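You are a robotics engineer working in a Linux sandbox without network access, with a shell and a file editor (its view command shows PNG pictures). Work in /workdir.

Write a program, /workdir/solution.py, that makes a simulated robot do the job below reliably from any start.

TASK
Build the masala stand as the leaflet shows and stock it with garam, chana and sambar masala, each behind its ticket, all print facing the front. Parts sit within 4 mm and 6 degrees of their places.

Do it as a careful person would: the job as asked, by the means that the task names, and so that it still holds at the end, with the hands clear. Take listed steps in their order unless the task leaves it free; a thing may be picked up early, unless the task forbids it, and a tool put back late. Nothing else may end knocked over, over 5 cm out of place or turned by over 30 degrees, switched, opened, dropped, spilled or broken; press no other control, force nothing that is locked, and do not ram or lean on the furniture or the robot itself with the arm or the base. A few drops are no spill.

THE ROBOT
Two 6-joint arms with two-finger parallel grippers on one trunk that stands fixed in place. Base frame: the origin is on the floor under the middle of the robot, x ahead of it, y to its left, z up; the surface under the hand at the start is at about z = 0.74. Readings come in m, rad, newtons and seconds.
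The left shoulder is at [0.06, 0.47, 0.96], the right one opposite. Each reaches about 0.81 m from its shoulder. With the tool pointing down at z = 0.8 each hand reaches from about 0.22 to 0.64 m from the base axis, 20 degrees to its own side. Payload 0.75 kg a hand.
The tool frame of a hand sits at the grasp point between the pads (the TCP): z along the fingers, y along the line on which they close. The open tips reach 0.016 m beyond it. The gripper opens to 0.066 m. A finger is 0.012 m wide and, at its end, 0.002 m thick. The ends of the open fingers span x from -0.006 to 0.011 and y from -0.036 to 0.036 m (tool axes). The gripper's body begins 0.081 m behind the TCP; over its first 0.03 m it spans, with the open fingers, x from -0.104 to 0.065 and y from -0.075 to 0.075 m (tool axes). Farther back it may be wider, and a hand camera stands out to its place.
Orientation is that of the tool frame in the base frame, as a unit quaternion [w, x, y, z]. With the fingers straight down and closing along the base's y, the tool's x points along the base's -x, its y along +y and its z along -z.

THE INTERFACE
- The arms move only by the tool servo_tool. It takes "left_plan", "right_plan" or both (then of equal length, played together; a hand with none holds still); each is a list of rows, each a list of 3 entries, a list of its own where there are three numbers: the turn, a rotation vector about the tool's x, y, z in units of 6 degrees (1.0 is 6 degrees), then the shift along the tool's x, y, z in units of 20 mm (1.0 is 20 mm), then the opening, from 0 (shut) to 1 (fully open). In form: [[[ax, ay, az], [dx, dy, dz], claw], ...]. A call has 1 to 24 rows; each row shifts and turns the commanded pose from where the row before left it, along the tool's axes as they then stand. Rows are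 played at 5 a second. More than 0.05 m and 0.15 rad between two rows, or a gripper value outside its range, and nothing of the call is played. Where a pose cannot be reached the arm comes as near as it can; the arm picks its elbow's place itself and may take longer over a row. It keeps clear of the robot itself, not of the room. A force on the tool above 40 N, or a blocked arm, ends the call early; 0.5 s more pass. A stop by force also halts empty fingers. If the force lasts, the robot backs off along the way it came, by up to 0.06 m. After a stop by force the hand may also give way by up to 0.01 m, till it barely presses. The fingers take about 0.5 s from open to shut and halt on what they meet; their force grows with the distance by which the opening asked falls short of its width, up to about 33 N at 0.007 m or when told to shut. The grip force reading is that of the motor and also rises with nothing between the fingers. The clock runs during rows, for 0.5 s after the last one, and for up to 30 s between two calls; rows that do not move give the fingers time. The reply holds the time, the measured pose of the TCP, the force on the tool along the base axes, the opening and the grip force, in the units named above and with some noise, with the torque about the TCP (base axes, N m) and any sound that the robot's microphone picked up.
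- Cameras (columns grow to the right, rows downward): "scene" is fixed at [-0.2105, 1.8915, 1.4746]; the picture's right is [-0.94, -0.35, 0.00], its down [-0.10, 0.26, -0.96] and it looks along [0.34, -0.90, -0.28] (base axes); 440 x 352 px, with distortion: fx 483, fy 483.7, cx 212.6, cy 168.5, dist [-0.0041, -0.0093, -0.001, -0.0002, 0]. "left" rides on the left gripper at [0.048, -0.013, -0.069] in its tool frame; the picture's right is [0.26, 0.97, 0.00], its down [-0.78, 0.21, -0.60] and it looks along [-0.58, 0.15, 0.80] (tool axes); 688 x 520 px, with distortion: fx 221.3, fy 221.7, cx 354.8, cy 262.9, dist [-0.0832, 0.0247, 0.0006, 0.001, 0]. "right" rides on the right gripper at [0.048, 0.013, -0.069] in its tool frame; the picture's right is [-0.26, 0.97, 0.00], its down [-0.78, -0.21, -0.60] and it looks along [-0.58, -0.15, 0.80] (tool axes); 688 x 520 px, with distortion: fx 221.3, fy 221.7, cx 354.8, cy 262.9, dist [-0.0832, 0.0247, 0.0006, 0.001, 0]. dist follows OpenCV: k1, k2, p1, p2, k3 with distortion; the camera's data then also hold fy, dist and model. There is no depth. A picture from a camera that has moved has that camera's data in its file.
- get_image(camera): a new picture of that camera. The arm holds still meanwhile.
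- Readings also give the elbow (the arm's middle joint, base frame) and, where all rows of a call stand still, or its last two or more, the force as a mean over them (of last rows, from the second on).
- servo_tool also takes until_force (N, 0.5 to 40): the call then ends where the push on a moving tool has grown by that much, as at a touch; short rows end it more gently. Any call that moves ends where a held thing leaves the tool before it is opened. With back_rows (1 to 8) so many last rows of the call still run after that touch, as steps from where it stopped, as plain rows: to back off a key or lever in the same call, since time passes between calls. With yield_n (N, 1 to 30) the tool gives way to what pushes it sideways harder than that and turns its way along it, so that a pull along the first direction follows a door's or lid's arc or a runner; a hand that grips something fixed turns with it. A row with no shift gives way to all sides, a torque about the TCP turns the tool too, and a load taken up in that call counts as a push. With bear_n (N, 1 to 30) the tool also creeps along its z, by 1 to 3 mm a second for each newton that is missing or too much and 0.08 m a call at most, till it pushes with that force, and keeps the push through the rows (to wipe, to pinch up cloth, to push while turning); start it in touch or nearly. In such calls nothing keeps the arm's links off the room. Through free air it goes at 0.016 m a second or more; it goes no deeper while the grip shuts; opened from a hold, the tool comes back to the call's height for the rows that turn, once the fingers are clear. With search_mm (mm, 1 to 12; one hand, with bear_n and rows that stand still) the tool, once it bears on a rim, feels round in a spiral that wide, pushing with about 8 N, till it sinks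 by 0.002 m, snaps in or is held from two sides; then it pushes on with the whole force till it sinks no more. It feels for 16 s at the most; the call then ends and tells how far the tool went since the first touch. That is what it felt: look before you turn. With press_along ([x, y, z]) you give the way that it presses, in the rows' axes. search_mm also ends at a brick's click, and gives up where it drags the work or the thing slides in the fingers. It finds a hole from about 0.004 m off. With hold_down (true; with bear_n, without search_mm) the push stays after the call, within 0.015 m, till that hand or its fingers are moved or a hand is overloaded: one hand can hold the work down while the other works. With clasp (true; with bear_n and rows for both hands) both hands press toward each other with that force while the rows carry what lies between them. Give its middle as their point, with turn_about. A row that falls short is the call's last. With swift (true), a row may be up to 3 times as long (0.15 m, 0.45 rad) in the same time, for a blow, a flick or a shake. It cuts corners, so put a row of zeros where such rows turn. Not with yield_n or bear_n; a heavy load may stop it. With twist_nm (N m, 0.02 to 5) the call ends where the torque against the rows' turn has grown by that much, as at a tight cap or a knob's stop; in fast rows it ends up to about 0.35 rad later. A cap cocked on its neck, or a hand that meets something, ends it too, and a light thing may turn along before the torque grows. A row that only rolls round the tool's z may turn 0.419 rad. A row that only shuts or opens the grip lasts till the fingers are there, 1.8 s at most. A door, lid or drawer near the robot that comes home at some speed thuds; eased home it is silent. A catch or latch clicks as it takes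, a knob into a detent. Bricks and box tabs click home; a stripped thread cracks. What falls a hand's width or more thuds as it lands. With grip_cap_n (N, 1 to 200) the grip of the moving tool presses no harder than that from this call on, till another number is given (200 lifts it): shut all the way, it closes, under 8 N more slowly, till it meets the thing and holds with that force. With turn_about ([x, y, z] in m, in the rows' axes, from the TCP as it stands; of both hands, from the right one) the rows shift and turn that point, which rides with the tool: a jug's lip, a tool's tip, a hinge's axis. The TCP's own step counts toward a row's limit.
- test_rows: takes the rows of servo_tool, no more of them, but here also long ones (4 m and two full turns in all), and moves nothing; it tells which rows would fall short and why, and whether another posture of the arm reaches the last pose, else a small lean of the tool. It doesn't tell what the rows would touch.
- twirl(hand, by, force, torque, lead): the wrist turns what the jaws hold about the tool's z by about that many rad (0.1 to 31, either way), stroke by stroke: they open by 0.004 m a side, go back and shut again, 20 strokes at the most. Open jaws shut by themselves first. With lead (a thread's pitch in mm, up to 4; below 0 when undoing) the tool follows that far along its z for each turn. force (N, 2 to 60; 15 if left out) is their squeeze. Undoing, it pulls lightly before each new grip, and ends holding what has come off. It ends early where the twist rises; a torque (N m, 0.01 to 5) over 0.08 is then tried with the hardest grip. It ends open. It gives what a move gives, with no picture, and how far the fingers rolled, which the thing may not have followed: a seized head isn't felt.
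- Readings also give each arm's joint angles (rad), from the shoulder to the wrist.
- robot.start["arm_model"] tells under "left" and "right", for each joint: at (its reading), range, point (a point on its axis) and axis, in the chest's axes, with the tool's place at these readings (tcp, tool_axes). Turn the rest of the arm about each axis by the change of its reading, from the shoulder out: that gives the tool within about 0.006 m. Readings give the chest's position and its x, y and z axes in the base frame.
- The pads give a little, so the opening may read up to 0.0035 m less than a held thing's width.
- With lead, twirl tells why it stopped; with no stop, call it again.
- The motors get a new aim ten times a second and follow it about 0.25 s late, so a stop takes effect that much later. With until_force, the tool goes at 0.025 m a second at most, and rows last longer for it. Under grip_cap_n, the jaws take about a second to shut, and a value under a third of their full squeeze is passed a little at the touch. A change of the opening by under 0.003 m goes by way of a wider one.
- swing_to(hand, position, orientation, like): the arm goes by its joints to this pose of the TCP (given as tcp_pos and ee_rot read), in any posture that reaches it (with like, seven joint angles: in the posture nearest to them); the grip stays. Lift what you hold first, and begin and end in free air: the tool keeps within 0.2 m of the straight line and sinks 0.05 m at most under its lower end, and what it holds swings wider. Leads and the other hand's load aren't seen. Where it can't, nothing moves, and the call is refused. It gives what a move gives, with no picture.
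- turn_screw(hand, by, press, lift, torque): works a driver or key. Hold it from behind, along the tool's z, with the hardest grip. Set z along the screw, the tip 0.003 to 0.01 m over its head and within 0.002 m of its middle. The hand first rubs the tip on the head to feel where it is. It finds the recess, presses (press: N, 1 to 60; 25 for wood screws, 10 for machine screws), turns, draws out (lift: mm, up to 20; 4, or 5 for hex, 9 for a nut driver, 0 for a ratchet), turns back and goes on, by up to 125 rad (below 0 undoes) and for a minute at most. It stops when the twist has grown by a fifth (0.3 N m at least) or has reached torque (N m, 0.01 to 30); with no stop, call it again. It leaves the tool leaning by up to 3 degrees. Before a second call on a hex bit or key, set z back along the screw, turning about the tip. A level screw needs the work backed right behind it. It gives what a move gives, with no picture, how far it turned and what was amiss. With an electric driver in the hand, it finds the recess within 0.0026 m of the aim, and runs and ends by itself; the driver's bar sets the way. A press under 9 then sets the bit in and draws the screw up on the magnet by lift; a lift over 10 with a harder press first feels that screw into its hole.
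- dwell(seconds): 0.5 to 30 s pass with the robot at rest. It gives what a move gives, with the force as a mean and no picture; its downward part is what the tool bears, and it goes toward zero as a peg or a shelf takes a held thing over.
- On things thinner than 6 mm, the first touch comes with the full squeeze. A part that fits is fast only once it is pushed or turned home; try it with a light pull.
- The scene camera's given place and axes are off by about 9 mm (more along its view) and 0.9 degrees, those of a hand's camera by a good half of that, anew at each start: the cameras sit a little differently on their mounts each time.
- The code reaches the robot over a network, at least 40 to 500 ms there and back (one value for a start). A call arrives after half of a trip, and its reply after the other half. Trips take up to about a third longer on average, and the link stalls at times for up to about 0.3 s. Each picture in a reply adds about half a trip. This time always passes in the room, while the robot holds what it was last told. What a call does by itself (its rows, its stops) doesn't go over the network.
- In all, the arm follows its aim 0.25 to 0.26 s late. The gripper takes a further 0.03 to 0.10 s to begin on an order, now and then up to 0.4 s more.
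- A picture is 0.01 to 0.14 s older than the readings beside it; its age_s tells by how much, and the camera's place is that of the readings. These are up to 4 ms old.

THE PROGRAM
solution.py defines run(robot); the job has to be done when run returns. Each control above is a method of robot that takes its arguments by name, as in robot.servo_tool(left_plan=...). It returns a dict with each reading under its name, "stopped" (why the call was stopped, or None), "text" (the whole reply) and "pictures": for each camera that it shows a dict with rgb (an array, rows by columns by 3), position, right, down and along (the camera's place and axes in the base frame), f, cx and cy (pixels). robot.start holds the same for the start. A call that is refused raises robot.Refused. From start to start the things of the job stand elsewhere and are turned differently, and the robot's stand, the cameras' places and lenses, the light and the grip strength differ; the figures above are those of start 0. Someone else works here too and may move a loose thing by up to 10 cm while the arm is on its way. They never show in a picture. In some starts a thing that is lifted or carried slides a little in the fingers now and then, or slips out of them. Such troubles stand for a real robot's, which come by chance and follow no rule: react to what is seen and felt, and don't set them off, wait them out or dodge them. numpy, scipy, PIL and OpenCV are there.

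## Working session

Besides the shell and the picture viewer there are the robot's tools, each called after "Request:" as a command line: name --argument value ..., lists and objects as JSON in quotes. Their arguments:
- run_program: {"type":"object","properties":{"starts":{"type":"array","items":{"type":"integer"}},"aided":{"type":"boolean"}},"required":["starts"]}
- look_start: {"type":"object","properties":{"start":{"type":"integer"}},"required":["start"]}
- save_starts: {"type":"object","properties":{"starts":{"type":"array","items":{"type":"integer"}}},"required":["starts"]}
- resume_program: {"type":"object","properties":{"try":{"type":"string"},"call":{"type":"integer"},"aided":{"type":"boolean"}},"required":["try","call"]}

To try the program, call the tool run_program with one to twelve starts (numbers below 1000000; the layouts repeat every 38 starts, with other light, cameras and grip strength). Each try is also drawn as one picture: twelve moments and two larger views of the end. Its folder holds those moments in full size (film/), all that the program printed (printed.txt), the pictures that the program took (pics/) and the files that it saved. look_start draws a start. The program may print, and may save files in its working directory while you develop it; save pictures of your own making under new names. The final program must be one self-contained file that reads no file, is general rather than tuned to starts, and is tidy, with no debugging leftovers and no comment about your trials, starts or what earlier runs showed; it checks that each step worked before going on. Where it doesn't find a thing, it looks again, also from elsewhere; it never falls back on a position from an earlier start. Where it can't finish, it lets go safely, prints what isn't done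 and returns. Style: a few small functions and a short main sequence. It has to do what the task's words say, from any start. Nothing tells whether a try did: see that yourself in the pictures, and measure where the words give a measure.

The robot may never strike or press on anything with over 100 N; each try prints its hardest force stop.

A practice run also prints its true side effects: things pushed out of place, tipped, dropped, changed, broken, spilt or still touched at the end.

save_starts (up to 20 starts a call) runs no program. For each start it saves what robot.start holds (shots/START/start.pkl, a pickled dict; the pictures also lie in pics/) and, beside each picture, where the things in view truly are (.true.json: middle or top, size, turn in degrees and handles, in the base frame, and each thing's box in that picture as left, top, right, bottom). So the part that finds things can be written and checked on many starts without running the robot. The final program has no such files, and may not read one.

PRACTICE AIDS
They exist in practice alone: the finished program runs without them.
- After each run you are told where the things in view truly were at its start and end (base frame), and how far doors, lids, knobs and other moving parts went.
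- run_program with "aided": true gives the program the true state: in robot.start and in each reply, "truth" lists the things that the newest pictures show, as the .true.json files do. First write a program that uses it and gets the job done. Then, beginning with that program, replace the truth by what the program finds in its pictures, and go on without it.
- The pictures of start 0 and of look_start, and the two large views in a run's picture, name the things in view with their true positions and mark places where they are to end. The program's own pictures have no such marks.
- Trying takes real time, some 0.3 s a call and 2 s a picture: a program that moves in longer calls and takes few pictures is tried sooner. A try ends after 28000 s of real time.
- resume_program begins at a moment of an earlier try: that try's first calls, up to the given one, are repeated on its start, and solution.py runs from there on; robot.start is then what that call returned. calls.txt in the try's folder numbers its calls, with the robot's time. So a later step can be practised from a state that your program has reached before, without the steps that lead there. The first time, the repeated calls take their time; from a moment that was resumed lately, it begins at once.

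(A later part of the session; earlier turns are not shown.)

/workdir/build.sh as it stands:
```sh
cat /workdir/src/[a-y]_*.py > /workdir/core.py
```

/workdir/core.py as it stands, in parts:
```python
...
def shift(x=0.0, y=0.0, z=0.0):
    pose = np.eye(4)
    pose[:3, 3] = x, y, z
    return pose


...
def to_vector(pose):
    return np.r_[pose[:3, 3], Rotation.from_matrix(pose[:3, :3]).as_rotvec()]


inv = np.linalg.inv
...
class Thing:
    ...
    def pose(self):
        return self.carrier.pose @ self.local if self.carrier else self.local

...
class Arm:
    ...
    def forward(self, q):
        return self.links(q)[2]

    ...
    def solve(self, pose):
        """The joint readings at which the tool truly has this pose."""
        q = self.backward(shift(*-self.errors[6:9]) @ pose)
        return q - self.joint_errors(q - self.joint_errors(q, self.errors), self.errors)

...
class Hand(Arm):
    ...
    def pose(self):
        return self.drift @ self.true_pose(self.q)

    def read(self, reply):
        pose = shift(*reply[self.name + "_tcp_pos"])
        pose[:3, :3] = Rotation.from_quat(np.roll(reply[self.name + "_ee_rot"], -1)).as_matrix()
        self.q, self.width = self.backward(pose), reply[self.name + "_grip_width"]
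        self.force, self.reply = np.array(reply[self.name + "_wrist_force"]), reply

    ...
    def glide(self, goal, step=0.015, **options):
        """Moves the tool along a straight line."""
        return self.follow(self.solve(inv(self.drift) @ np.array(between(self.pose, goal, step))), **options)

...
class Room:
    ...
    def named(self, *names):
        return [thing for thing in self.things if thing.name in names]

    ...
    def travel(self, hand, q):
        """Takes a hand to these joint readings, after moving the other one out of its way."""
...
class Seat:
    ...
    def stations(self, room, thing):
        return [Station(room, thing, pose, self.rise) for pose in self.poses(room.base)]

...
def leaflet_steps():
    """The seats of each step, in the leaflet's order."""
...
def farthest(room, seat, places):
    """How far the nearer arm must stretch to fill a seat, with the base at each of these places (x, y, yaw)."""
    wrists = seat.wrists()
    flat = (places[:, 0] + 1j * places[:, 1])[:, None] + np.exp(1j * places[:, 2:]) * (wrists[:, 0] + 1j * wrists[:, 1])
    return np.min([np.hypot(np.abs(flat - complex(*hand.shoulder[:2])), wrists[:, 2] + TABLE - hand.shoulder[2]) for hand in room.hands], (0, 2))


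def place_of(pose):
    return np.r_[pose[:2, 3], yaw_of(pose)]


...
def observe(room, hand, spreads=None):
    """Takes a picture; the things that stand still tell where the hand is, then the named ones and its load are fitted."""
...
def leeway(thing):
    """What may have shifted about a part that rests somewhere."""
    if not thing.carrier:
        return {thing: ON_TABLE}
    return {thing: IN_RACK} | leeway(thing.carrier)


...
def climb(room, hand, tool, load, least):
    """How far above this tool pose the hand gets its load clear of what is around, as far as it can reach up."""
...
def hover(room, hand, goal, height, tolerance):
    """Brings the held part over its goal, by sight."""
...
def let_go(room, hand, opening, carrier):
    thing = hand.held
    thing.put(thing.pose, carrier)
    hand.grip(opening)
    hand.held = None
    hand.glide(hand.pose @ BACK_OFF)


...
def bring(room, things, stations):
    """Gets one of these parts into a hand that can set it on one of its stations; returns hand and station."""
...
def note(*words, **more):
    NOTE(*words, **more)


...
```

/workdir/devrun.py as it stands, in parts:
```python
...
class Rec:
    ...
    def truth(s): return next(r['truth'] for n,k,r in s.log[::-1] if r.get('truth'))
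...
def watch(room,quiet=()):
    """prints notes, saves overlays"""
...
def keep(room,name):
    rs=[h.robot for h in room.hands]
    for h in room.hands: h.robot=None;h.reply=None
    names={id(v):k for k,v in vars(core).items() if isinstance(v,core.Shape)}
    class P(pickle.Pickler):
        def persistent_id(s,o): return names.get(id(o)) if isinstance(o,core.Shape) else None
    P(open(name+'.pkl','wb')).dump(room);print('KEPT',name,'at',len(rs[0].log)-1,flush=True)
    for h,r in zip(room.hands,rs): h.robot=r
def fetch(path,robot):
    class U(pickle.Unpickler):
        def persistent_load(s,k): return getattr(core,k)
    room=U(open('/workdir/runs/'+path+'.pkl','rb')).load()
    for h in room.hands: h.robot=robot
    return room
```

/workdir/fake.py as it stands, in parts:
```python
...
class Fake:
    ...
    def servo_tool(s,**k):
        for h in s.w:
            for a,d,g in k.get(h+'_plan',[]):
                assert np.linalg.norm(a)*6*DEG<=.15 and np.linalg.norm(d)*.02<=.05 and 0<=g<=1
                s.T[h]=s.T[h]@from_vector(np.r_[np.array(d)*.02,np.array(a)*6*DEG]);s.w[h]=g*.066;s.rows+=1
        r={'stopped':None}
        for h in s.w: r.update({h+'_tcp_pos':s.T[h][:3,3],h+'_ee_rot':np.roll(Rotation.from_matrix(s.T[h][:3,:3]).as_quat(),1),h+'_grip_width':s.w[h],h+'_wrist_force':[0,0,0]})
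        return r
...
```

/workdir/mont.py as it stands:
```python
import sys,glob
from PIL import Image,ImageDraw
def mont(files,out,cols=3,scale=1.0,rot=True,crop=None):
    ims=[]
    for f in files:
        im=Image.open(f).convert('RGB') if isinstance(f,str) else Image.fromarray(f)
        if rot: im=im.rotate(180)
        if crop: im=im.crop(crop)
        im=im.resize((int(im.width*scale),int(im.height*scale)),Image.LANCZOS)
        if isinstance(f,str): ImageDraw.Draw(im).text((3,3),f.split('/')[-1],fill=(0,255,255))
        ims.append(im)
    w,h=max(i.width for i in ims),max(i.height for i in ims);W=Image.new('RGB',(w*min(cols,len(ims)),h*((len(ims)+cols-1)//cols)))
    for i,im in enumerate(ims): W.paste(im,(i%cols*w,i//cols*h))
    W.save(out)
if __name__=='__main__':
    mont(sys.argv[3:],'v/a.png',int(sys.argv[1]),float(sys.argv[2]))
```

View /workdir/runs/021_start6/film.png

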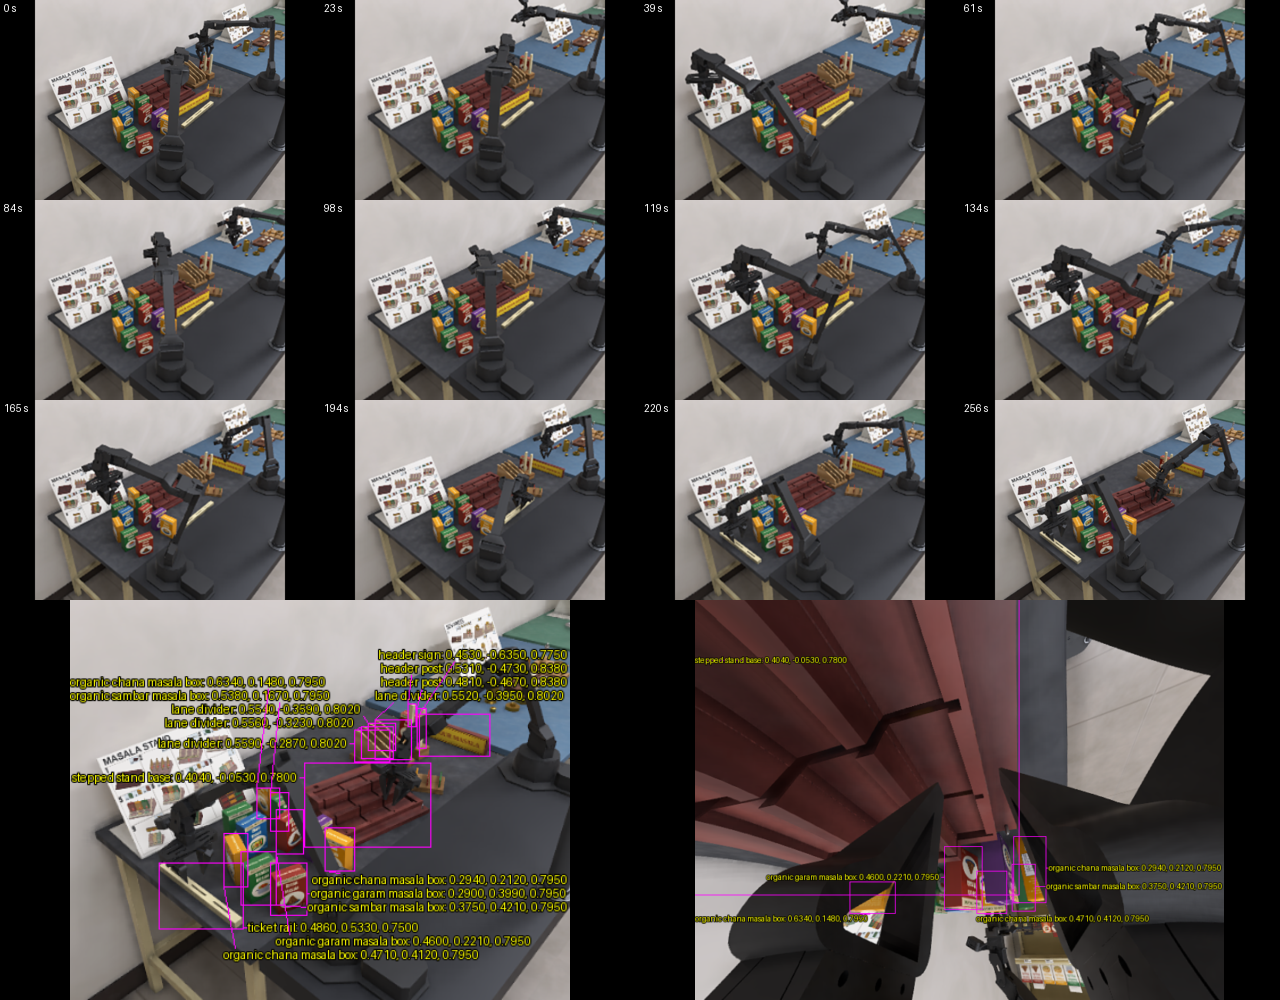

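```bash
cd /workdir; cat > solution.py <<'E'
import sys,time; sys.path.insert(0,'/workdir')
from core import *
from devrun import *
def run(robot):
    robot=Rec(robot);room=fetch('021_start6/pulled',robot);watch(room)
    try:
        steps=leaflet_steps()
        here=place_of(room.base.pose)[None]
        print([round(farthest(room,s,here)[0],3) for s in sum(steps,[])])
        seat=max(steps[0],key=lambda s:farthest(room,s,here)[0]);print(seat.local[:3,3])
        hand,station=bring(room,room.named('divider'),lambda t:seat.stations(room,t))
        thing=hand.held;tool=station.pose@inv(thing.local)
        room.travel(hand,hand.solve(shift(z=climb(room,hand,tool,(thing,thing.local),station.rise))@tool))
        observe(room,hand,leeway(room.base))
        hover(room,hand,lambda:room.base.pose@seat.local@shift(-.003),seat.depth+.006,.0015)
        keep(room,'hover')
        print(robot.truth())
    except Exception: traceback.print_exc()
E
sh build.sh
```

```text
(no output)
```

Request:
resume_program --try "021_start6" --call 137 --aided true

```text
start 6: the program ran to its end; ended at 283 s after 14 calls; force stops 0; side effects: ms divider0 is still touched; ms divider0 does not stay where it was left; picture: runs/022_start6/film.png
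truly, at the start (base frame, m): stepped stand base middle [0.556, -0.064, 0.78], turned -94.0 degrees; lane divider middle [0.559, -0.287, 0.802], turned -94.0 degrees; lane divider middle [0.556, -0.323, 0.802], turned -94.0 degrees; lane divider middle [0.554, -0.359, 0.802], turned -94.0 degrees; lane divider middle [0.552, -0.395, 0.802], turned -94.0 degrees; header post middle [0.481, -0.467, 0.838], turned -97.0 degrees; header post middle [0.531, -0.473, 0.838], turned -97.0 degrees; header sign middle [0.351, -0.08, 0.775], turned -95.0 degrees; ticket rail middle [0.273, -0.039, 0.75], turned -88.0 degrees; price ticket middle [0.343, -0.312, 0.767], turned -63.0 degrees; price ticket middle [0.378, -0.294, 0.767], turned -63.0 degrees; price ticket middle [0.307, -0.331, 0.767], turned -63.0 degrees; organic chana masala box middle [0.294, 0.212, 0.795], turned -175.0 degrees; organic garam masala box middle [0.29, 0.399, 0.795], turned -109.0 degrees; organic sambar masala box middle [0.375, 0.421, 0.795], turned -101.0 degrees; organic garam masala box middle [0.46, 0.221, 0.795], turned -86.0 degrees
truly, at the end (base frame, m): stepped stand base middle [0.409, -0.053, 0.78], turned -102.0 degrees; lane divider middle [0.415, -0.006, 0.884], turned -102.0 degrees; lane divider middle [0.556, -0.323, 0.802], turned -94.0 degrees; lane divider middle [0.554, -0.359, 0.802], turned -94.0 degrees; lane divider middle [0.552, -0.395, 0.802], turned -94.0 degrees; header post middle [0.481, -0.467, 0.838], turned -97.0 degrees; header post middle [0.531, -0.473, 0.838], turned -97.0 degrees; header sign middle [0.45, -0.631, 0.775], turned -179.0 degrees; ticket rail middle [0.487, 0.533, 0.75], turned 0.0 degrees; price ticket middle [0.343, -0.312,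 0.767], turned -63.0 degrees; price ticket middle [0.378, -0.294, 0.767], turned -63.0 degrees; organic chana masala box middle [0.294, 0.212, 0.795], turned -175.0 degrees; organic garam masala box middle [0.29, 0.399, 0.795], turned -109.0 degrees; organic sambar masala box middle [0.375, 0.421, 0.795], turned -101.0 degrees; organic garam masala box middle [0.46, 0.221, 0.795], turned -86.0 degrees; organic chana masala box middle [0.471, 0.412, 0.795], turned -23.0 degrees
4 observe o5 r drift [-1  0  0 -1 -1  0] base:0.93/462 divi*:0.91/94
 14 hover [1.  0.9 2.7] [-0.3  0.1 -0. ] r:w5.2 F[1 2 2]
KEPT hover at 14
[{'name': 'stepped stand base', 'centre': [0.409, -0.053, 0.78], 'size': [0.32, 0.244, 0.08], 'yaw': -102.0, 'tilt': 0, 'foot_top_z': [0.74, 0.82]}, {'name': 'lane divider', 'centre': [0.415, -0.006, 0.885], 'size': [0.006, 0.17, 0.112], 'yaw': -102.0, 'tilt': 1, 'foot_top_z': [0.828, 0.942]}, {'name': 'lane divider', 'centre': [0.556, -0.323, 0.802], 'size': [0.006, 0.17, 0.112], 'yaw': -94.0, 'tilt': 0, 'foot_top_z': [0.746, 0.858]}, {'name': 'lane divider', 'centre': [0.554, -0.359, 0.802], 'size': [0.006, 0.17, 0.112], 'yaw': -94.0, 'tilt': 0, 'foot_top_z': [0.746, 0.858]}, {'name': 'lane divider', 'centre': [0.552, -0.395, 0.802], 'size': [0.006, 0.17, 0.112], 'yaw': -94.0, 'tilt': 0, 'foot_top_z': [0.746, 0.858]}, {'name': 'header post', 'centre': [0.481, -0.467, 0.838], 'size': [0.014, 0.014, 0.185], 'yaw': -97.0, 'tilt': 0, 'foot_top_z': [0.746, 0.931]}, {'name': 'header post', 'centre': [0.531, -0.473, 0.838], 'size': [0.014, 0.014, 0.185], 'yaw': -97.0, 'tilt': 0, 'foot_top_z': [0.746, 0.931]}, {'name': 'header sign', 'centre': [0.45, -0.631, 0.775], 'size': [0.306, 0.024, 0.07], 'yaw': -179.0, 'tilt': 0, 'foot_top_z': [0.74, 0.81]}, {'name': 'ticket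 rail', 'centre': [0.487, 0.533, 0.75], 'size': [0.312, 0.024, 0.02], 'yaw': 0.0, 'tilt': 0, 'foot_top_z': [0.74, 0.76]}, {'name': 'price ticket', 'centre': [0.343, -0.312, 0.767], 'size': [0.06, 0.004, 0.042], 'yaw': -63.0, 'tilt': 0, 'foot_top_z': [0.746, 0.788]}, {'name': 'price ticket', 'centre': [0.378, -0.294, 0.767], 'size': [0.06, 0.004, 0.042], 'yaw': -63.0, 'tilt': 0, 'foot_top_z': [0.746, 0.788]}, {'name': 'organic chana masala box', 'centre': [0.294, 0.212, 0.795], 'size': [0.08, 0.038, 0.11], 'yaw': -175.0, 'tilt': 0, 'foot_top_z': [0.74, 0.85]}, {'name': 'organic garam masala box', 'centre': [0.29, 0.399, 0.795], 'size': [0.08, 0.038, 0.11], 'yaw': -109.0, 'tilt': 0, 'foot_top_z': [0.74, 0.85]}, {'name': 'organic sambar masala box', 'centre': [0.375, 0.421, 0.795], 'size': [0.08, 0.038, 0.11], 'yaw': -101.0, 'tilt': 0, 'foot_top_z': [0.74, 0.85]}, {'name': 'organic garam masala box', 'centre': [0.46, 0.221, 0.795], 'size': [0.08, 0.038, 0.11], 'yaw': -86.0, 'tilt': 0, 'foot_top_z': [0.74, 0.85]}, {'name': 'organic chana masala box', 'centre': [0.471, 0.412, 0.795], 'size': [0.08, 0.038, 0.11], 'yaw': -23.0, 'tilt': 0, 'foot_top_z': [0.74, 0.85]}]
```

```bash
cd /workdir; grep -v "^\[{" runs/022_start6/printed.txt; tail -3 runs/022_start6/calls.txt; python mont.py 2 1 runs/022_start6/o001.jpg runs/022_start6/o003.jpg runs/022_start6/o004.jpg runs/022_start6/o005.jpg
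```

```text
[np.float64(0.505), np.float64(0.565), np.float64(0.489), np.float64(0.41), np.float64(0.429), np.float64(0.404), np.float64(0.374), np.float64(0.291), np.float64(0.468), np.float64(0.417), np.float64(0.344), np.float64(0.524), np.float64(0.455), np.float64(0.389), np.float64(0.565), np.float64(0.497), np.float64(0.438), np.float64(0.576), np.float64(0.472), np.float64(0.556)]
[-0.  0.  0.]
  0 plan divider r (35,86,28,camdn)
  3 observe o1 r drift [ 2  2 -1 -7  3 -8] base:0.00/0
  6 observe o2 r drift [ 2  2 -1 -6  0 -8] base:0.00/0
  6 at grasp [ 0.7  1.2 -1.8] [-0.  -0.8 -0. ] 
  9 observe o3 r drift [ 2  2  0 -6  1 -6] base:0.00/0 divi*:0.91/91
  9 lifted [ 2.6  0.1 -0.4] [ 0.3 -0.4 -0.1] r:w5.2 F[ 0 -1 -3]
  9 plan divider r (33,87,28,camdn)
 12 observe o4 r drift [-1  0  0  0  0  0] base:0.93/424 divi*:0.89/93
 14 observe o5 r drift [-1  0  0 -1 -1  0] base:0.93/462 divi*:0.91/94
 14 hover [1.  0.9 2.7] [-0.3  0.1 -0. ] r:w5.2 F[1 2 2]
KEPT hover at 14
149 280.9 s get_image
150 282.5 s servo_tool
151 282.6 s get_image
```

View /workdir/v/a.png

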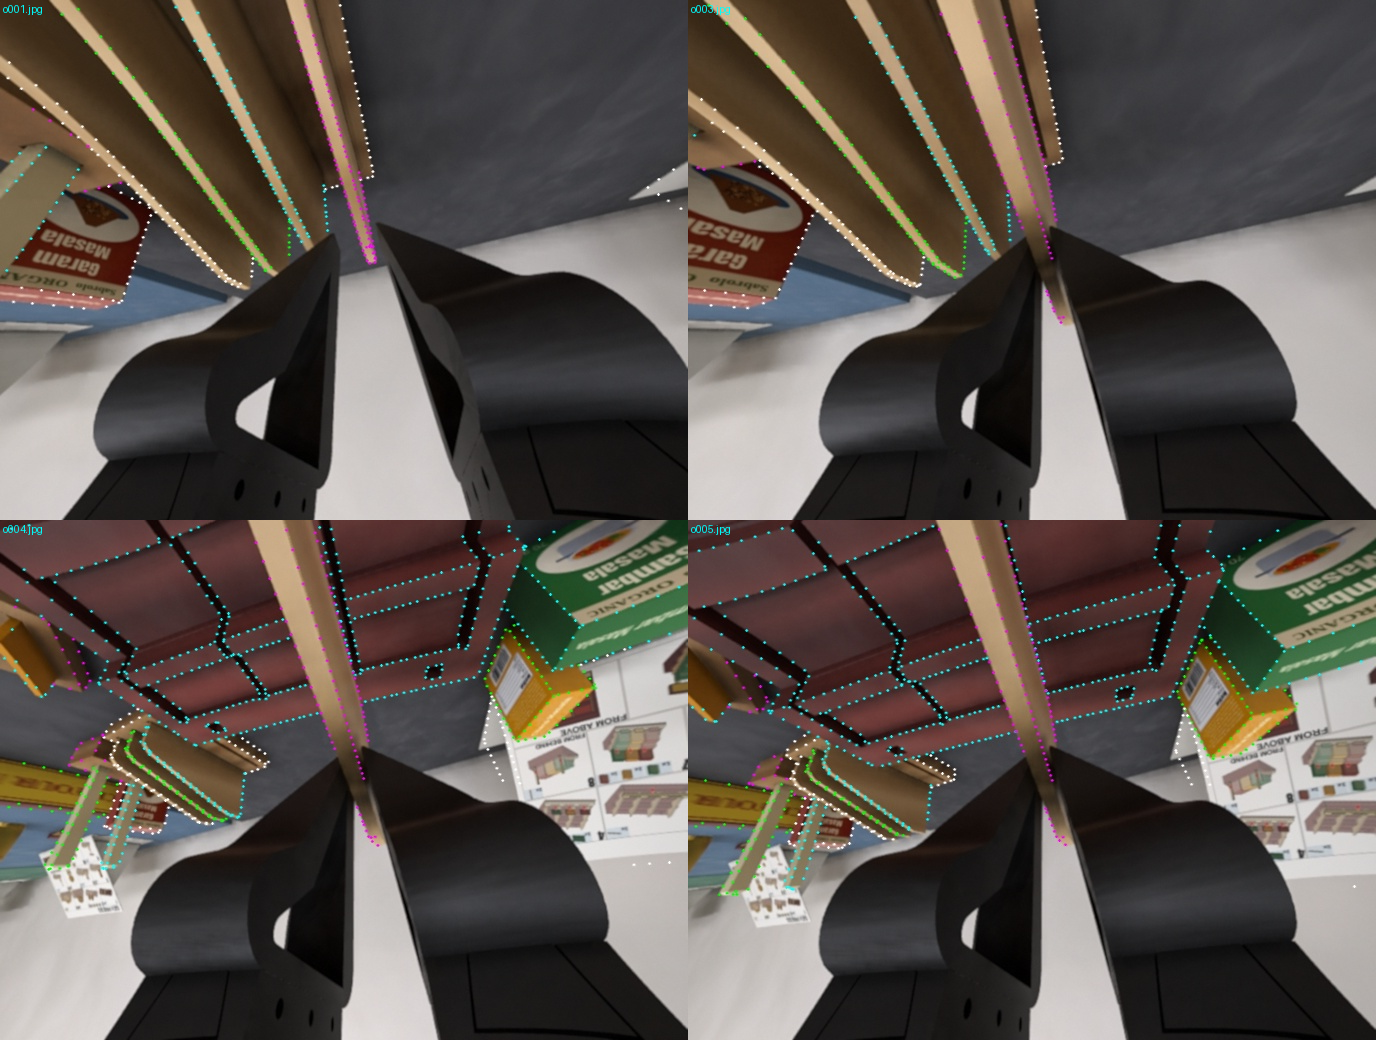

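```bash
cd /workdir; cat > solution.py <<'E'
import sys,time; sys.path.insert(0,'/workdir')
from core import *
from devrun import *
def run(robot):
    robot=Rec(robot);room=fetch('022_start6/hover',robot);watch(room)
    hand=room.hands[1];thing=hand.held;seat=leaflet_steps()[0][1]
    goal=lambda:room.base.pose@seat.local
    def show(w): note(w,error=to_vector(inv(goal())@thing.pose))
    def down(): return (hand.forward(hand.q)[:3,:3].T@(0,0,-1)).tolist()
    try:
        hand.glide(shift(z=seat.depth-.003)@goal()@shift(-.003)@inv(thing.local),.003,free=False);show('touch')
        observe(room,hand);show('seen')
        for i in range(3):
            r=robot.servo_tool(right_plan=[[[0,0,0],[0,0,0],0]]*3,bear_n=8,search_mm=4,press_along=down());hand.read(r);print(r['stopped'],r['text'][:900]);show('search')
            observe(room,hand,leeway(room.base));show('seen')
    except Exception: traceback.print_exc()
E
```

```text
(no output)
```

Request:
resume_program --try "022_start6" --call 151 --aided true

```text
start 6: the program ran to its end; ended at 326 s after 8 calls; force stops 0; side effects: ms base is still touched; picture: runs/023_start6/film.png
truly, at the start (base frame, m): stepped stand base middle [0.556, -0.064, 0.78], turned -94.0 degrees; lane divider middle [0.559, -0.287, 0.802], turned -94.0 degrees; lane divider middle [0.556, -0.323, 0.802], turned -94.0 degrees; lane divider middle [0.554, -0.359, 0.802], turned -94.0 degrees; lane divider middle [0.552, -0.395, 0.802], turned -94.0 degrees; header post middle [0.481, -0.467, 0.838], turned -97.0 degrees; header post middle [0.531, -0.473, 0.838], turned -97.0 degrees; header sign middle [0.351, -0.08, 0.775], turned -95.0 degrees; ticket rail middle [0.273, -0.039, 0.75],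 turned -88.0 degrees; price ticket middle [0.343, -0.312, 0.767], turned -63.0 degrees; price ticket middle [0.378, -0.294, 0.767], turned -63.0 degrees; price ticket middle [0.307, -0.331, 0.767], turned -63.0 degrees; organic chana masala box middle [0.294, 0.212, 0.795], turned -175.0 degrees; organic garam masala box middle [0.29, 0.399, 0.795], turned -109.0 degrees; organic sambar masala box middle [0.375, 0.421, 0.795], turned -101.0 degrees; organic garam masala box middle [0.46, 0.221, 0.795], turned -86.0 degrees
truly, at the end (base frame, m): stepped stand base middle [0.409, -0.053, 0.78], turned -102.0 degrees; lane divider middle [0.559, -0.287, 0.802], turned -94.0 degrees; lane divider middle [0.556, -0.323, 0.802], turned -94.0 degrees; lane divider middle [0.554, -0.359, 0.802], turned -94.0 degrees; lane divider middle [0.552, -0.395, 0.802], turned -94.0 degrees; header post middle [0.481, -0.467, 0.838], turned -97.0 degrees; header post middle [0.531, -0.473, 0.838], turned -97.0 degrees; header sign middle [0.45, -0.631, 0.775], turned -179.0 degrees; ticket rail middle [0.487, 0.533, 0.75], turned 0.0 degrees; price ticket middle [0.378, -0.294, 0.767], turned -63.0 degrees; organic chana masala box middle [0.294, 0.212, 0.795], turned -175.0 degrees; organic garam masala box middle [0.29, 0.399, 0.795], turned -109.0 degrees; organic sambar masala box middle [0.375, 0.421, 0.795], turned -101.0 degrees; organic garam masala box middle [0.46, 0.221, 0.795], turned -86.0 degrees; organic chana masala box middle [0.471, 0.412, 0.795], turned -23.0 degrees; organic sambar masala box middle [0.538, 0.167, 0.795], turned -95.0 degrees
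r:w0.1 F[-2 -2  6]
  4 observe o2 r drift [ 0 -1  0 -2 -4 -2] base:0.88/534 divi*:0.18/40
  4 seen [ -3.9   4.1 -11.6] [ 0.2  0.9 -1.2] r:w0.1 F[-2 -2  6]
stopped in row 3 (right hand): it sank and bears again, or is held from two sides; the commanded pose is now the measured one time_s: 304.1
left_tcp_pos: [0.494, 0.5368, 0.814]
left_ee_rot: [0.02, -0.006, 1.0, -0.019]
left_wrist_force: [-1.0, -0.7, -0.2]
left_mean force: [-0.27, 0.13, 0.04]
left_moment: [-0.05, -0.02, -0.04]
left_grip_width: 0.0483
left_grasp_force: 0.1
left_joint angles: [-0.173, 0.494, 0.0, 1.731, 0.058, 0.885, -0.197]
left_elbow: [0.2521, 0.5014, 1.1953]
right_tcp_pos: [0.4402, -0.0045, 0.8328]
right_ee_rot: [0.269, 0.104, 0.958, -0.009]
right_wrist_force: [-2.9, -4.1, 1.8]
right_mean force: [-0.75, 2.38, 7.76]
right_moment: [0.04, -0.08, 0.03]
right_grip_width: 0.0001
right_grasp_force: 17.6
right_joint angles: [1.045, 0.892, 0.0, 1.011, -0.571, 1.089, 1.492]
right_elbow: [0.1941, -0.2385, 1.1026]
right joints allow a turn about the tool's z of: [1.571, -4.538]
the right tool went since the first touch: [-0.0011, -0.0032, -0.0082]
chest position: [-0.0, 0.0, 0.96]
chest axes: [[1.0, 0.0, 0.
  5 search [ -2.4   2.1 -20.1] [ 1.1  0.4 -1.5] r:w0.1 F[-3 -4  2]
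  6 observe o3 r drift [ 0 -1  0 -1 -4 -2] base:0.88/477 divi*:0.15/41
  6 seen [ -4.6   3.1 -19.7] [ 0.9  1.6 -2. ] r:w0.1 F[-3 -4  2]
None time_s: 326.0
left_tcp_pos: [0.4939, 0.5367, 0.8139]
left_ee_rot: [0.019, -0.006, 1.0, -0.019]
left_wrist_force: [-0.1, -0.1, 0.5]
left_mean force: [-0.15, 0.0, 0.05]
left_moment: [0.0, 0.0, 0.0]
left_grip_width: 0.0483
left_grasp_force: 0.1
left_joint angles: [-0.173, 0.494, 0.0, 1.731, 0.058, 0.887, -0.197]
left_elbow: [0.2521, 0.5014, 1.1953]
right_tcp_pos: [0.44, -0.004, 0.8326]
right_ee_rot: [0.278, 0.113, 0.954, -0.002]
right_wrist_force: [-9.0, -17.1, 14.0]
right_mean force: [-8.08, -9.9, 9.11]
right_moment: [0.09, 0.06, 0.07]
right_grip_width: 0.0001
right_grasp_force: 17.6
right_joint angles: [1.051, 0.887, 0.0, 1.031, -0.597, 1.07, 1.541]
right_elbow: [0.1922, -0.2366, 1.1011]
right joints allow a turn about the tool's z of: [1.396, -4.538]
the right tool went since the first touch: [-0.0002, 0.0, 0.0]
chest position: [-0.0003, -0.0002, 0.96]
chest axes: [[1.0, 0.0, 0.0003], [0
  7 search [ -1.6   5.7 -20.4] [ 2.1  0.5 -3. ] r:w0.1 F[ -9 -17  14]
  8 observe o4 r drift [-1 -1  0 -1 -4 -1] base:0.89/479 divi*:0.15/43
  8 seen [ -5.2   5.4 -19.5] [ 1.7  2.3 -2.7] r:w0.1 F[ -9 -17  14]
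```

```bash
cd /workdir; cat runs/023_start6/printed.txt; tail -9 runs/023_start6/calls.txt
```

```text
  1 touch [-6.5 -4.9 45.4] [-1.4  1.8 -0.4] r:w0.1 F[ 4  8 -1]
  2 observe o1 r drift [ 0  0  0  0 -2  0] base:0.94/549 samb:0.35/47 divi*:0.23/68
  2 seen [-9.5 -5.4 45.5] [-1.9  2.4 -0.7] r:w0.1 F[ 4  8 -1]
None time_s: 298.1
left_tcp_pos: [0.4941, 0.5368, 0.814]
left_ee_rot: [0.02, -0.006, 1.0, -0.019]
left_wrist_force: [-0.5, 0.5, 0.4]
left_mean force: [-0.38, 0.04, 0.03]
left_moment: [0.02, -0.03, 0.02]
left_grip_width: 0.0483
left_grasp_force: 0.1
left_joint angles: [-0.173, 0.494, 0.0, 1.731, 0.058, 0.885, -0.197]
left_elbow: [0.2521, 0.5014, 1.1953]
right_tcp_pos: [0.4413, -0.0017, 0.8409]
right_ee_rot: [0.265, 0.102, 0.959, -0.015]
right_wrist_force: [-2.0, -1.7, 5.9]
right_mean force: [0.27, 1.1, 2.7]
right_moment: [0.01, 0.1, 0.02]
right_grip_width: 0.0001
right_grasp_force: 17.3
right_joint angles: [1.045, 0.906, 0.0, 0.956, -0.553, 1.138, 1.457]
right_elbow: [0.1967, -0.2317, 1.0977]
right joints allow a turn about the tool's z of: [1.571, -4.538]
chest position: [-0.0001, 0.0, 0.96]
chest axes: [[1.0, 0.0, 0.0001], [0.0, 1.0, 0.0], [-0.0001, 0.0, 1.0]]
  3 search [-4.   4.  -9.6] [ 0.5  1.3 -1. ] r:w0.1 F[-2 -2  6]
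  4 observe o2 r drift [ 0 -1  0 -2 -4 -2] base:0.88/534 divi*:0.18/40
  4 seen [ -3.9   4.1 -11.6] [ 0.2  0.9 -1.2] r:w0.1 F[-2 -2  6]
stopped in row 3 (right hand): it sank and bears again, or is held from two sides; the commanded pose is now the measured one time_s: 304.1
left_tcp_pos: [0.494, 0.5368, 0.814]
left_ee_rot: [0.02, -0.006, 1.0, -0.019]
left_wrist_force: [-1.0, -0.7, -0.2]
left_mean force: [-0.27, 0.13, 0.04]
left_moment: [-0.05, -0.02, -0.04]
left_grip_width: 0.0483
left_grasp_force: 0.1
left_joint angles: [-0.173, 0.494, 0.0, 1.731, 0.058, 0.885, -0.197]
left_elbow: [0.2521, 0.5014, 1.1953]
right_tcp_pos: [0.4402, -0.0045, 0.8328]
right_ee_rot: [0.269, 0.104, 0.958, -0.009]
right_wrist_force: [-2.9, -4.1, 1.8]
right_mean force: [-0.75, 2.38, 7.76]
right_moment: [0.04, -0.08, 0.03]
right_grip_width: 0.0001
right_grasp_force: 17.6
right_joint angles: [1.045, 0.892, 0.0, 1.011, -0.571, 1.089, 1.492]
right_elbow: [0.1941, -0.2385, 1.1026]
right joints allow a turn about the tool's z of: [1.571, -4.538]
the right tool went since the first touch: [-0.0011, -0.0032, -0.0082]
chest position: [-0.0, 0.0, 0.96]
chest axes: [[1.0, 0.0, 0.
  5 search [ -2.4   2.1 -20.1] [ 1.1  0.4 -1.5] r:w0.1 F[-3 -4  2]
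  6 observe o3 r drift [ 0 -1  0 -1 -4 -2] base:0.88/477 divi*:0.15/41
  6 seen [ -4.6   3.1 -19.7] [ 0.9  1.6 -2. ] r:w0.1 F[-3 -4  2]
None time_s: 326.0
left_tcp_pos: [0.4939, 0.5367, 0.8139]
left_ee_rot: [0.019, -0.006, 1.0, -0.019]
left_wrist_force: [-0.1, -0.1, 0.5]
left_mean force: [-0.15, 0.0, 0.05]
left_moment: [0.0, 0.0, 0.0]
left_grip_width: 0.0483
left_grasp_force: 0.1
left_joint angles: [-0.173, 0.494, 0.0, 1.731, 0.058, 0.887, -0.197]
left_elbow: [0.2521, 0.5014, 1.1953]
right_tcp_pos: [0.44, -0.004, 0.8326]
right_ee_rot: [0.278, 0.113, 0.954, -0.002]
right_wrist_force: [-9.0, -17.1, 14.0]
right_mean force: [-8.08, -9.9, 9.11]
right_moment: [0.09, 0.06, 0.07]
right_grip_width: 0.0001
right_grasp_force: 17.6
right_joint angles: [1.051, 0.887, 0.0, 1.031, -0.597, 1.07, 1.541]
right_elbow: [0.1922, -0.2366, 1.1011]
right joints allow a turn about the tool's z of: [1.396, -4.538]
the right tool went since the first touch: [-0.0002, 0.0, 0.0]
chest position: [-0.0003, -0.0002, 0.96]
chest axes: [[1.0, 0.0, 0.0003], [0
  7 search [ -1.6   5.7 -20.4] [ 2.1  0.5 -3. ] r:w0.1 F[ -9 -17  14]
  8 observe o4 r drift [-1 -1  0 -1 -4 -1] base:0.89/479 divi*:0.15/43
  8 seen [ -5.2   5.4 -19.5] [ 1.7  2.3 -2.7] r:w0.1 F[ -9 -17  14]
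151 282.9 s get_image
152 284.9 s servo_tool
153 285.0 s get_image
154 298.1 s servo_tool
155 298.2 s get_image
156 304.1 s servo_tool
157 304.2 s get_image
158 326.0 s servo_tool
159 326.1 s get_image
```

```bash
cd /workdir; ls runs/023_start6/pics | tail -5; ls runs/023_start6/film; python mont.py 2 1 runs/023_start6/o001.jpg runs/023_start6/o002.jpg; diff <(cut -d' ' -f1-2 runs/022_start6/calls.txt) <(cut -d' ' -f1-2 runs/023_start6/calls.txt) | head -20
```

```text
190_right.png
192_right.json
192_right.png
195_right.json
195_right.png
00_257s.png
01_257s.png
02_272s.png
03_272s.png
04_272s.png
05_298s.png
06_298s.png
07_326s.png
08_326s.png
09_326s.png
10_326s.png
11_326s.png
145,151c145,159
< 145 271.8
< 146 271.9
< 147 278.1
< 148 280.8
< 149 280.9
< 150 282.5
< 151 282.6
---
> 145 272.1
> 146 272.3
> 147 278.4
> 148 281.0
> 149 281.2
> 150 282.8
> 151 282.9
> 152 284.9
> 153 285.0
> 154 298.1
> 155 298.2
```

View /workdir/v/a.png

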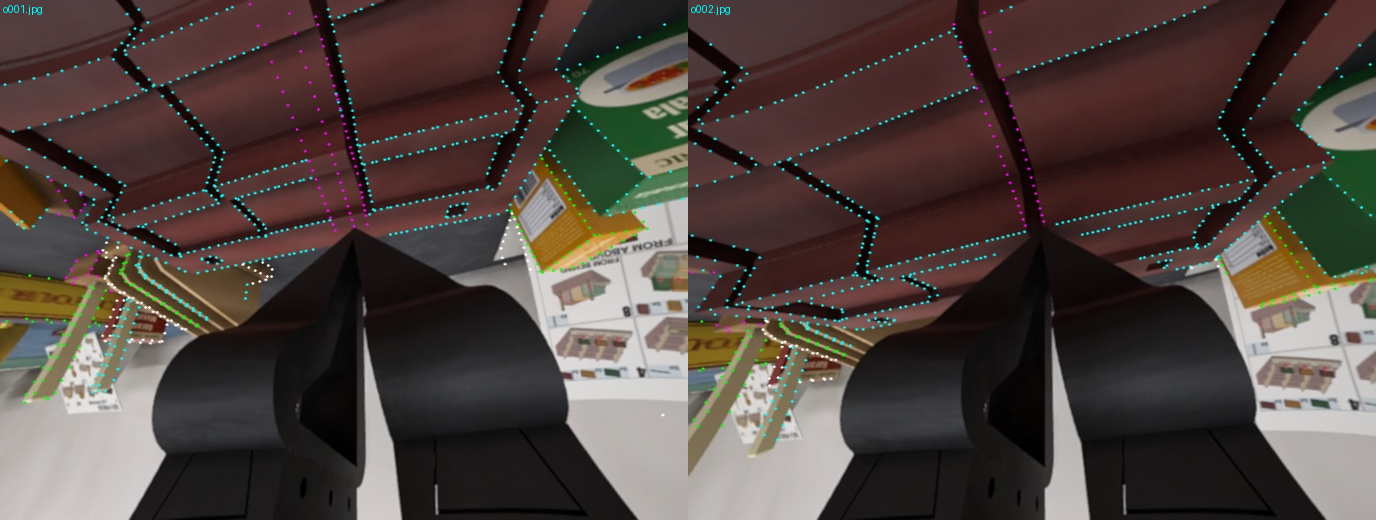

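```bash
cd /workdir; ls runs/023_start6/pics | grep png | tr '\n' ' '; echo; ls runs/022_start6/pics | grep png | tr '\n' ' '; sed -n 136,152p runs/022_start6/calls.txt | tr '\n' ';'; echo; sed -n 136,152p runs/023_start6/calls.txt| tr '\n' ';'; echo;  sed -n 130,138p runs/021_start6/calls.txt| tr '\n' ';'; python mont.py 3 1 runs/023_start6/film/0[0-5]*.png; python - <<'E'
from mont import mont
import glob
mont(sorted(glob.glob('/workdir/runs/023_start6/film/0[0-5]*.png')),'/workdir/v/a.png',3,1,False)
E
```

```text
185_right.png 187_right.png 190_right.png 192_right.png 195_right.png 
168_right.png 172_right.png 175_right.png 178_right.png 182_right.png 184_right.png 136 256.8 s servo_tool;137 256.9 s get_image;138 259.7 s servo_tool;139 264.8 s servo_tool;140 264.9 s get_image;141 267.1 s servo_tool;142 268.1 s servo_tool;143 268.3 s get_image;144 269.9 s servo_tool;145 271.8 s servo_tool;146 271.9 s get_image;147 278.1 s servo_tool;148 280.8 s servo_tool;149 280.9 s get_image;150 282.5 s servo_tool;151 282.6 s get_image;
136 256.8 s servo_tool;137 256.9 s get_image;138 259.7 s servo_tool;139 264.8 s servo_tool;140 264.9 s get_image;141 267.1 s servo_tool;142 268.1 s servo_tool;143 268.3 s get_image;144 269.9 s servo_tool;145 272.1 s servo_tool;146 272.3 s get_image;147 278.4 s servo_tool;148 281.0 s servo_tool;149 281.2 s get_image;150 282.8 s servo_tool;151 282.9 s get_image;152 284.9 s servo_tool;
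130 249.0 s servo_tool;131 249.1 s get_image;132 251.4 s servo_tool;133 251.5 s get_image;134 252.8 s servo_tool;135 254.2 s servo_tool;136 256.1 s servo_tool;137 256.2 s get_image;
```

View /workdir/v/a.png

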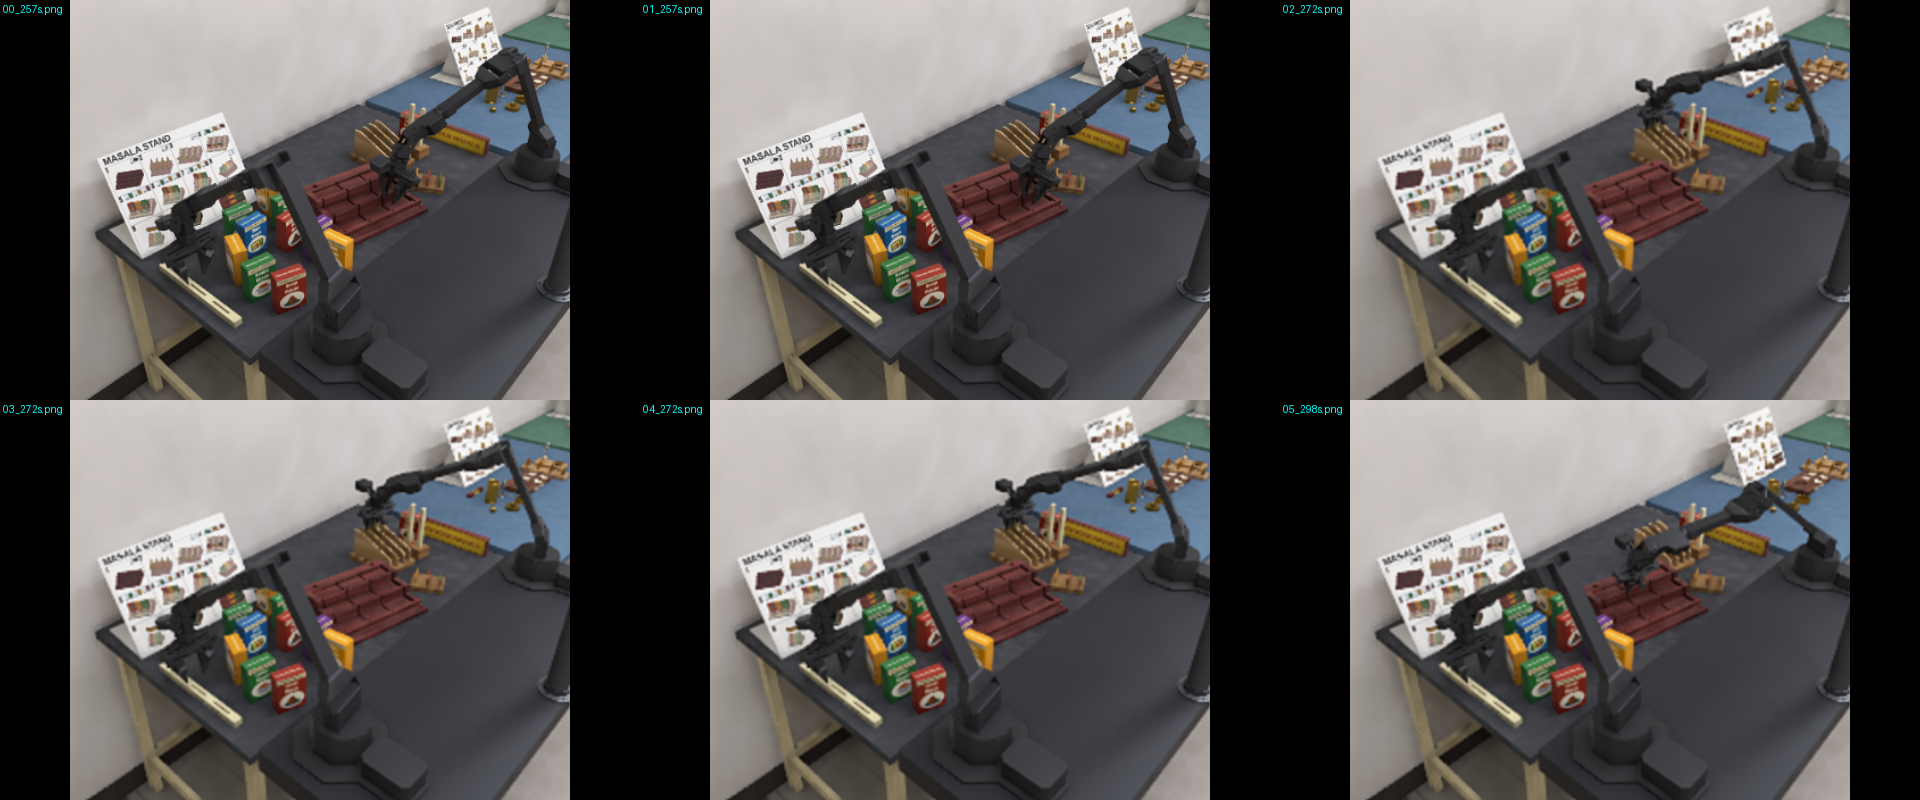

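```bash
cd /workdir; cat > solution.py <<'E'
import sys,time; sys.path.insert(0,'/workdir')
from core import *
from devrun import *
def run(robot):
    robot=Rec(robot);room=fetch('021_start6/pulled',robot);watch(room)
    try:
      steps=leaflet_steps()
      here=place_of(room.base.pose)[None]
      for seat in sorted(steps[0],key=lambda s:-farthest(room,s,here)[0])[:2]:
        hand,station=bring(room,[t for t in room.named('divider') if t.carrier is not room.base],lambda t:seat.stations(room,t))
        thing=hand.held;tool=station.pose@inv(thing.local)
        goal=lambda:room.base.pose@seat.local
        def show(w): note(w,error=to_vector(inv(goal())@thing.pose))
        def down(): return (hand.forward(hand.q)[:3,:3].T@(0,0,-1)).tolist()
        room.travel(hand,hand.solve(shift(z=climb(room,hand,tool,(thing,thing.local),station.rise))@tool))
        observe(room,hand,leeway(room.base))
        hover(room,hand,lambda:goal()@shift(-.003),seat.depth+.006,.0015)
        for i in range(4):
            r=robot.servo_tool(**{hand.name+'_plan':[[[0,0,0],[0,0,0],0]]*3},bear_n=8,search_mm=4,press_along=down());hand.read(r);hand.order=hand.forward(hand.q)
            print(r['time_s'],r['stopped'],[l for l in r['text'].split('\n') if 'went' in l]);show('search')
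            observe(room,hand,leeway(room.base));show('seen')
            if (inv(goal())@thing.pose)[2,3]<.003: break
        let_go(room,hand,.02,room.base)
        observe(room,hand,leeway(thing));show('left')
    except Exception: traceback.print_exc()
    for n,k,r in robot.log:
        if r.get('stopped'): print(r['stopped'])
E
```

```text
(no output)
```

Request:
resume_program --try "021_start6" --call 137 --aided true

```text
start 6: the program ran to its end; ended at 434 s after 66 calls; force stops 0; side effects: none; picture: runs/024_start6/film.png
truly, at the start (base frame, m): stepped stand base middle [0.556, -0.064, 0.78], turned -94.0 degrees; lane divider middle [0.559, -0.287, 0.802], turned -94.0 degrees; lane divider middle [0.556, -0.323, 0.802], turned -94.0 degrees; lane divider middle [0.554, -0.359, 0.802], turned -94.0 degrees; lane divider middle [0.552, -0.395, 0.802], turned -94.0 degrees; header post middle [0.481, -0.467, 0.838], turned -97.0 degrees; header post middle [0.531, -0.473, 0.838], turned -97.0 degrees; header sign middle [0.351, -0.08, 0.775], turned -95.0 degrees; ticket rail middle [0.273, -0.039, 0.75], turned -88.0 degrees; price ticket middle [0.343, -0.312, 0.767], turned -63.0 degrees; price ticket middle [0.378, -0.294, 0.767], turned -63.0 degrees; price ticket middle [0.307, -0.331, 0.767], turned -63.0 degrees; organic chana masala box middle [0.294, 0.212, 0.795], turned -175.0 degrees; organic garam masala box middle [0.29, 0.399, 0.795], turned -109.0 degrees; organic sambar masala box middle [0.375, 0.421, 0.795], turned -101.0 degrees; organic garam masala box middle [0.46, 0.221, 0.795], turned -86.0 degrees
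truly, at the end (base frame, m): stepped stand base middle [0.409, -0.053, 0.78], turned -102.0 degrees; lane divider middle [0.403, -0.005, 0.818], turned -102.0 degrees; lane divider middle [0.556, -0.323, 0.802], turned -94.0 degrees; lane divider middle [0.554, -0.359, 0.802], turned -94.0 degrees; lane divider middle [0.426, 0.084, 0.818], turned -103.0 degrees; header post middle [0.481, -0.467, 0.838], turned -97.0 degrees; header post middle [0.531, -0.473, 0.838], turned -97.0 degrees; header sign middle [0.45, -0.631, 0.775], turned -179.0 degrees; ticket rail middle [0.487, 0.533, 0.75], turned 0.0 degrees; price ticket middle [0.343, -0.312, 0.767], turned -63.0 degrees; price ticket middle [0.378, -0.294, 0.767], turned -63.0 degrees; price ticket middle [0.307, -0.331, 0.767], turned -63.0 degrees; organic chana masala box middle [0.294, 0.212, 0.795], turned -175.0 degrees; organic garam masala box middle [0.29, 0.399, 0.795], turned -109.0 degrees; organic sambar masala box middle [0.375, 0.421, 0.795], turned -101.0 degrees; organic garam masala box middle [0.46, 0.221, 0.795], turned -86.0 degrees
6 r drift [ 0 -1  0 -2 -4 -2] base:0.84/544 divi*:0.20/51
 17 seen [0.4 1.2 2.7] [-1.2 -1.2 -2.9] r:w5.1 F[-1 -7 16]
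 20 observe o7 r drift [ 0 -1  0 -3 -3 -2] base:0.87/580 divi:0.20/114
 20 left [0.3 1.2 2.7] [-1.9 -0.8 -3.2] 
 20 plan divider rl (62,97,0,camdn) (35,86,60,camdn)
 24 observe o8 r drift [ 0  1  0 -1  1  2] base:0.00/0
 27 observe o9 r drift [ 1  1  0  0  2 -4] base:0.00/0
 27 at grasp [2.  1.6 2.2] [-0.3  0.  -0.2] 
 30 observe o10 r drift [ 0  1  0  1  3 -4] base:0.00/0 divi*:0.94/99
 30 lifted [ 1.2  0.  -0.4] [-0.2  0.5 -0.2] r:w5.2 F[-1  1 -2]
 30 plan divider rl (61,95,1,camdn) (35,86,60,camdn)
 33 observe o11 r drift [-1  1  0  1  3 -3] base:0.91/290 divi*:0.94/103
 38 meet o12 l drift [ 0  1 -1 -5  4  6] divi*:0.66/101 [ 2.  -2.   0.3] [-0.2  0.3  0.7]
 40 meet o13 l drift [ 1  1 -2 -5 19 10] divi*:0.72/90 [-0.9  0.3  1.5] [-0.2  0.9  0.5]
 42 meet o14 l drift [ 1  2 -1 -1 27  9] divi*:0.71/89 [ 0.2 -0.6  2.8] [0.6 0.7 0.3]
 46 observe o15 l drift [-1 -1 -1  9 19  6] base:0.00/0 divi*:0.84/57
 46 taken over [-2.8  0.9 -1.9] [-0.2 -0.4 -0.2] l:w5.0 F[ 3 -7  0]
 46 plan divider l (40,86,59,camdn)
 51 observe o16 l drift [-1  2  1  1  2  1] base:0.91/70 divi*:0.80/59
 53 observe o17 l drift [0 2 1 1 0 3] base:0.74/87 divi:0.08/43 divi*:0.82/57
 53 hover [-0.7 -1.9  1.6] [-0.1  0.2  0.3] l:w5.0 F[1 0 1]
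 55 observe o18 l drift [0 3 1 0 1 2] base:0.74/91 divi:0.16/45 divi*:0.86/59
 55 hover [-1.9 -0.2 -1.6] [ 0.2 -0.  -0.2] l:w5.0 F[ 0 -1  0]
 57 observe o19 l drift [0 2 1 0 0 3] base:0.81/97 divi:0.16/45 divi*:0.86/60
 57 hover [-2.3  0.2 -1.7] [ 0.4  0.3 -0.2] l:w5.0 F[-3  4  0]
 59 observe o20 l drift [0 2 1 1 0 3] base:0.74/80 divi:0.08/43 divi*:0.78/59
 59 hover [ 1.9 -1.4  1. ] [-0.2 -0.6  0.1] l:w5.0 F[-1  1  0]
414.1 None ['the left tool went since the first touch: [0.0064, 0.0032, -0.0681]']
 60 search [ 6.5 -0.4  2.5] [-1.2  0.1 -0.7] l:w5.0 F[-2  0  4]
 61 observe o21 l drift [-3  8  4 -6  2  0] base:0.80/132 divi:0.04/45 samb:0.23/92 divi*:0.10/25
 61 seen [2.1 1.2 3.3] [-1.   0.8 -0.4] l:w5.0 F[-2  0  4]
429.8 None ['the left tool went since the first touch: [-0.011, 0.0043, -0.0021]']
 62 search [-6.4  1.   0.1] [-2.  -0.7 -0.2] l:w5.0 F[10 -7  9]
 63 observe o22 l drift [ -3   4   5 -21  -3  -5] base:0.79/164 divi:0.04/49 divi*:0.20/30
 63 seen [-4.6 -0.6 -1.1] [-1.5 -0.6 -0.1] l:w5.0 F[10 -7  9]
 66 observe o23 l drift [ 0  0  1 -7  1 -4] base:0.54/229 divi:0.03/53 divi:0.21/81
 66 left [-4.6 -0.8 -1.1] [-0.7 -0.5 -0.4]
```

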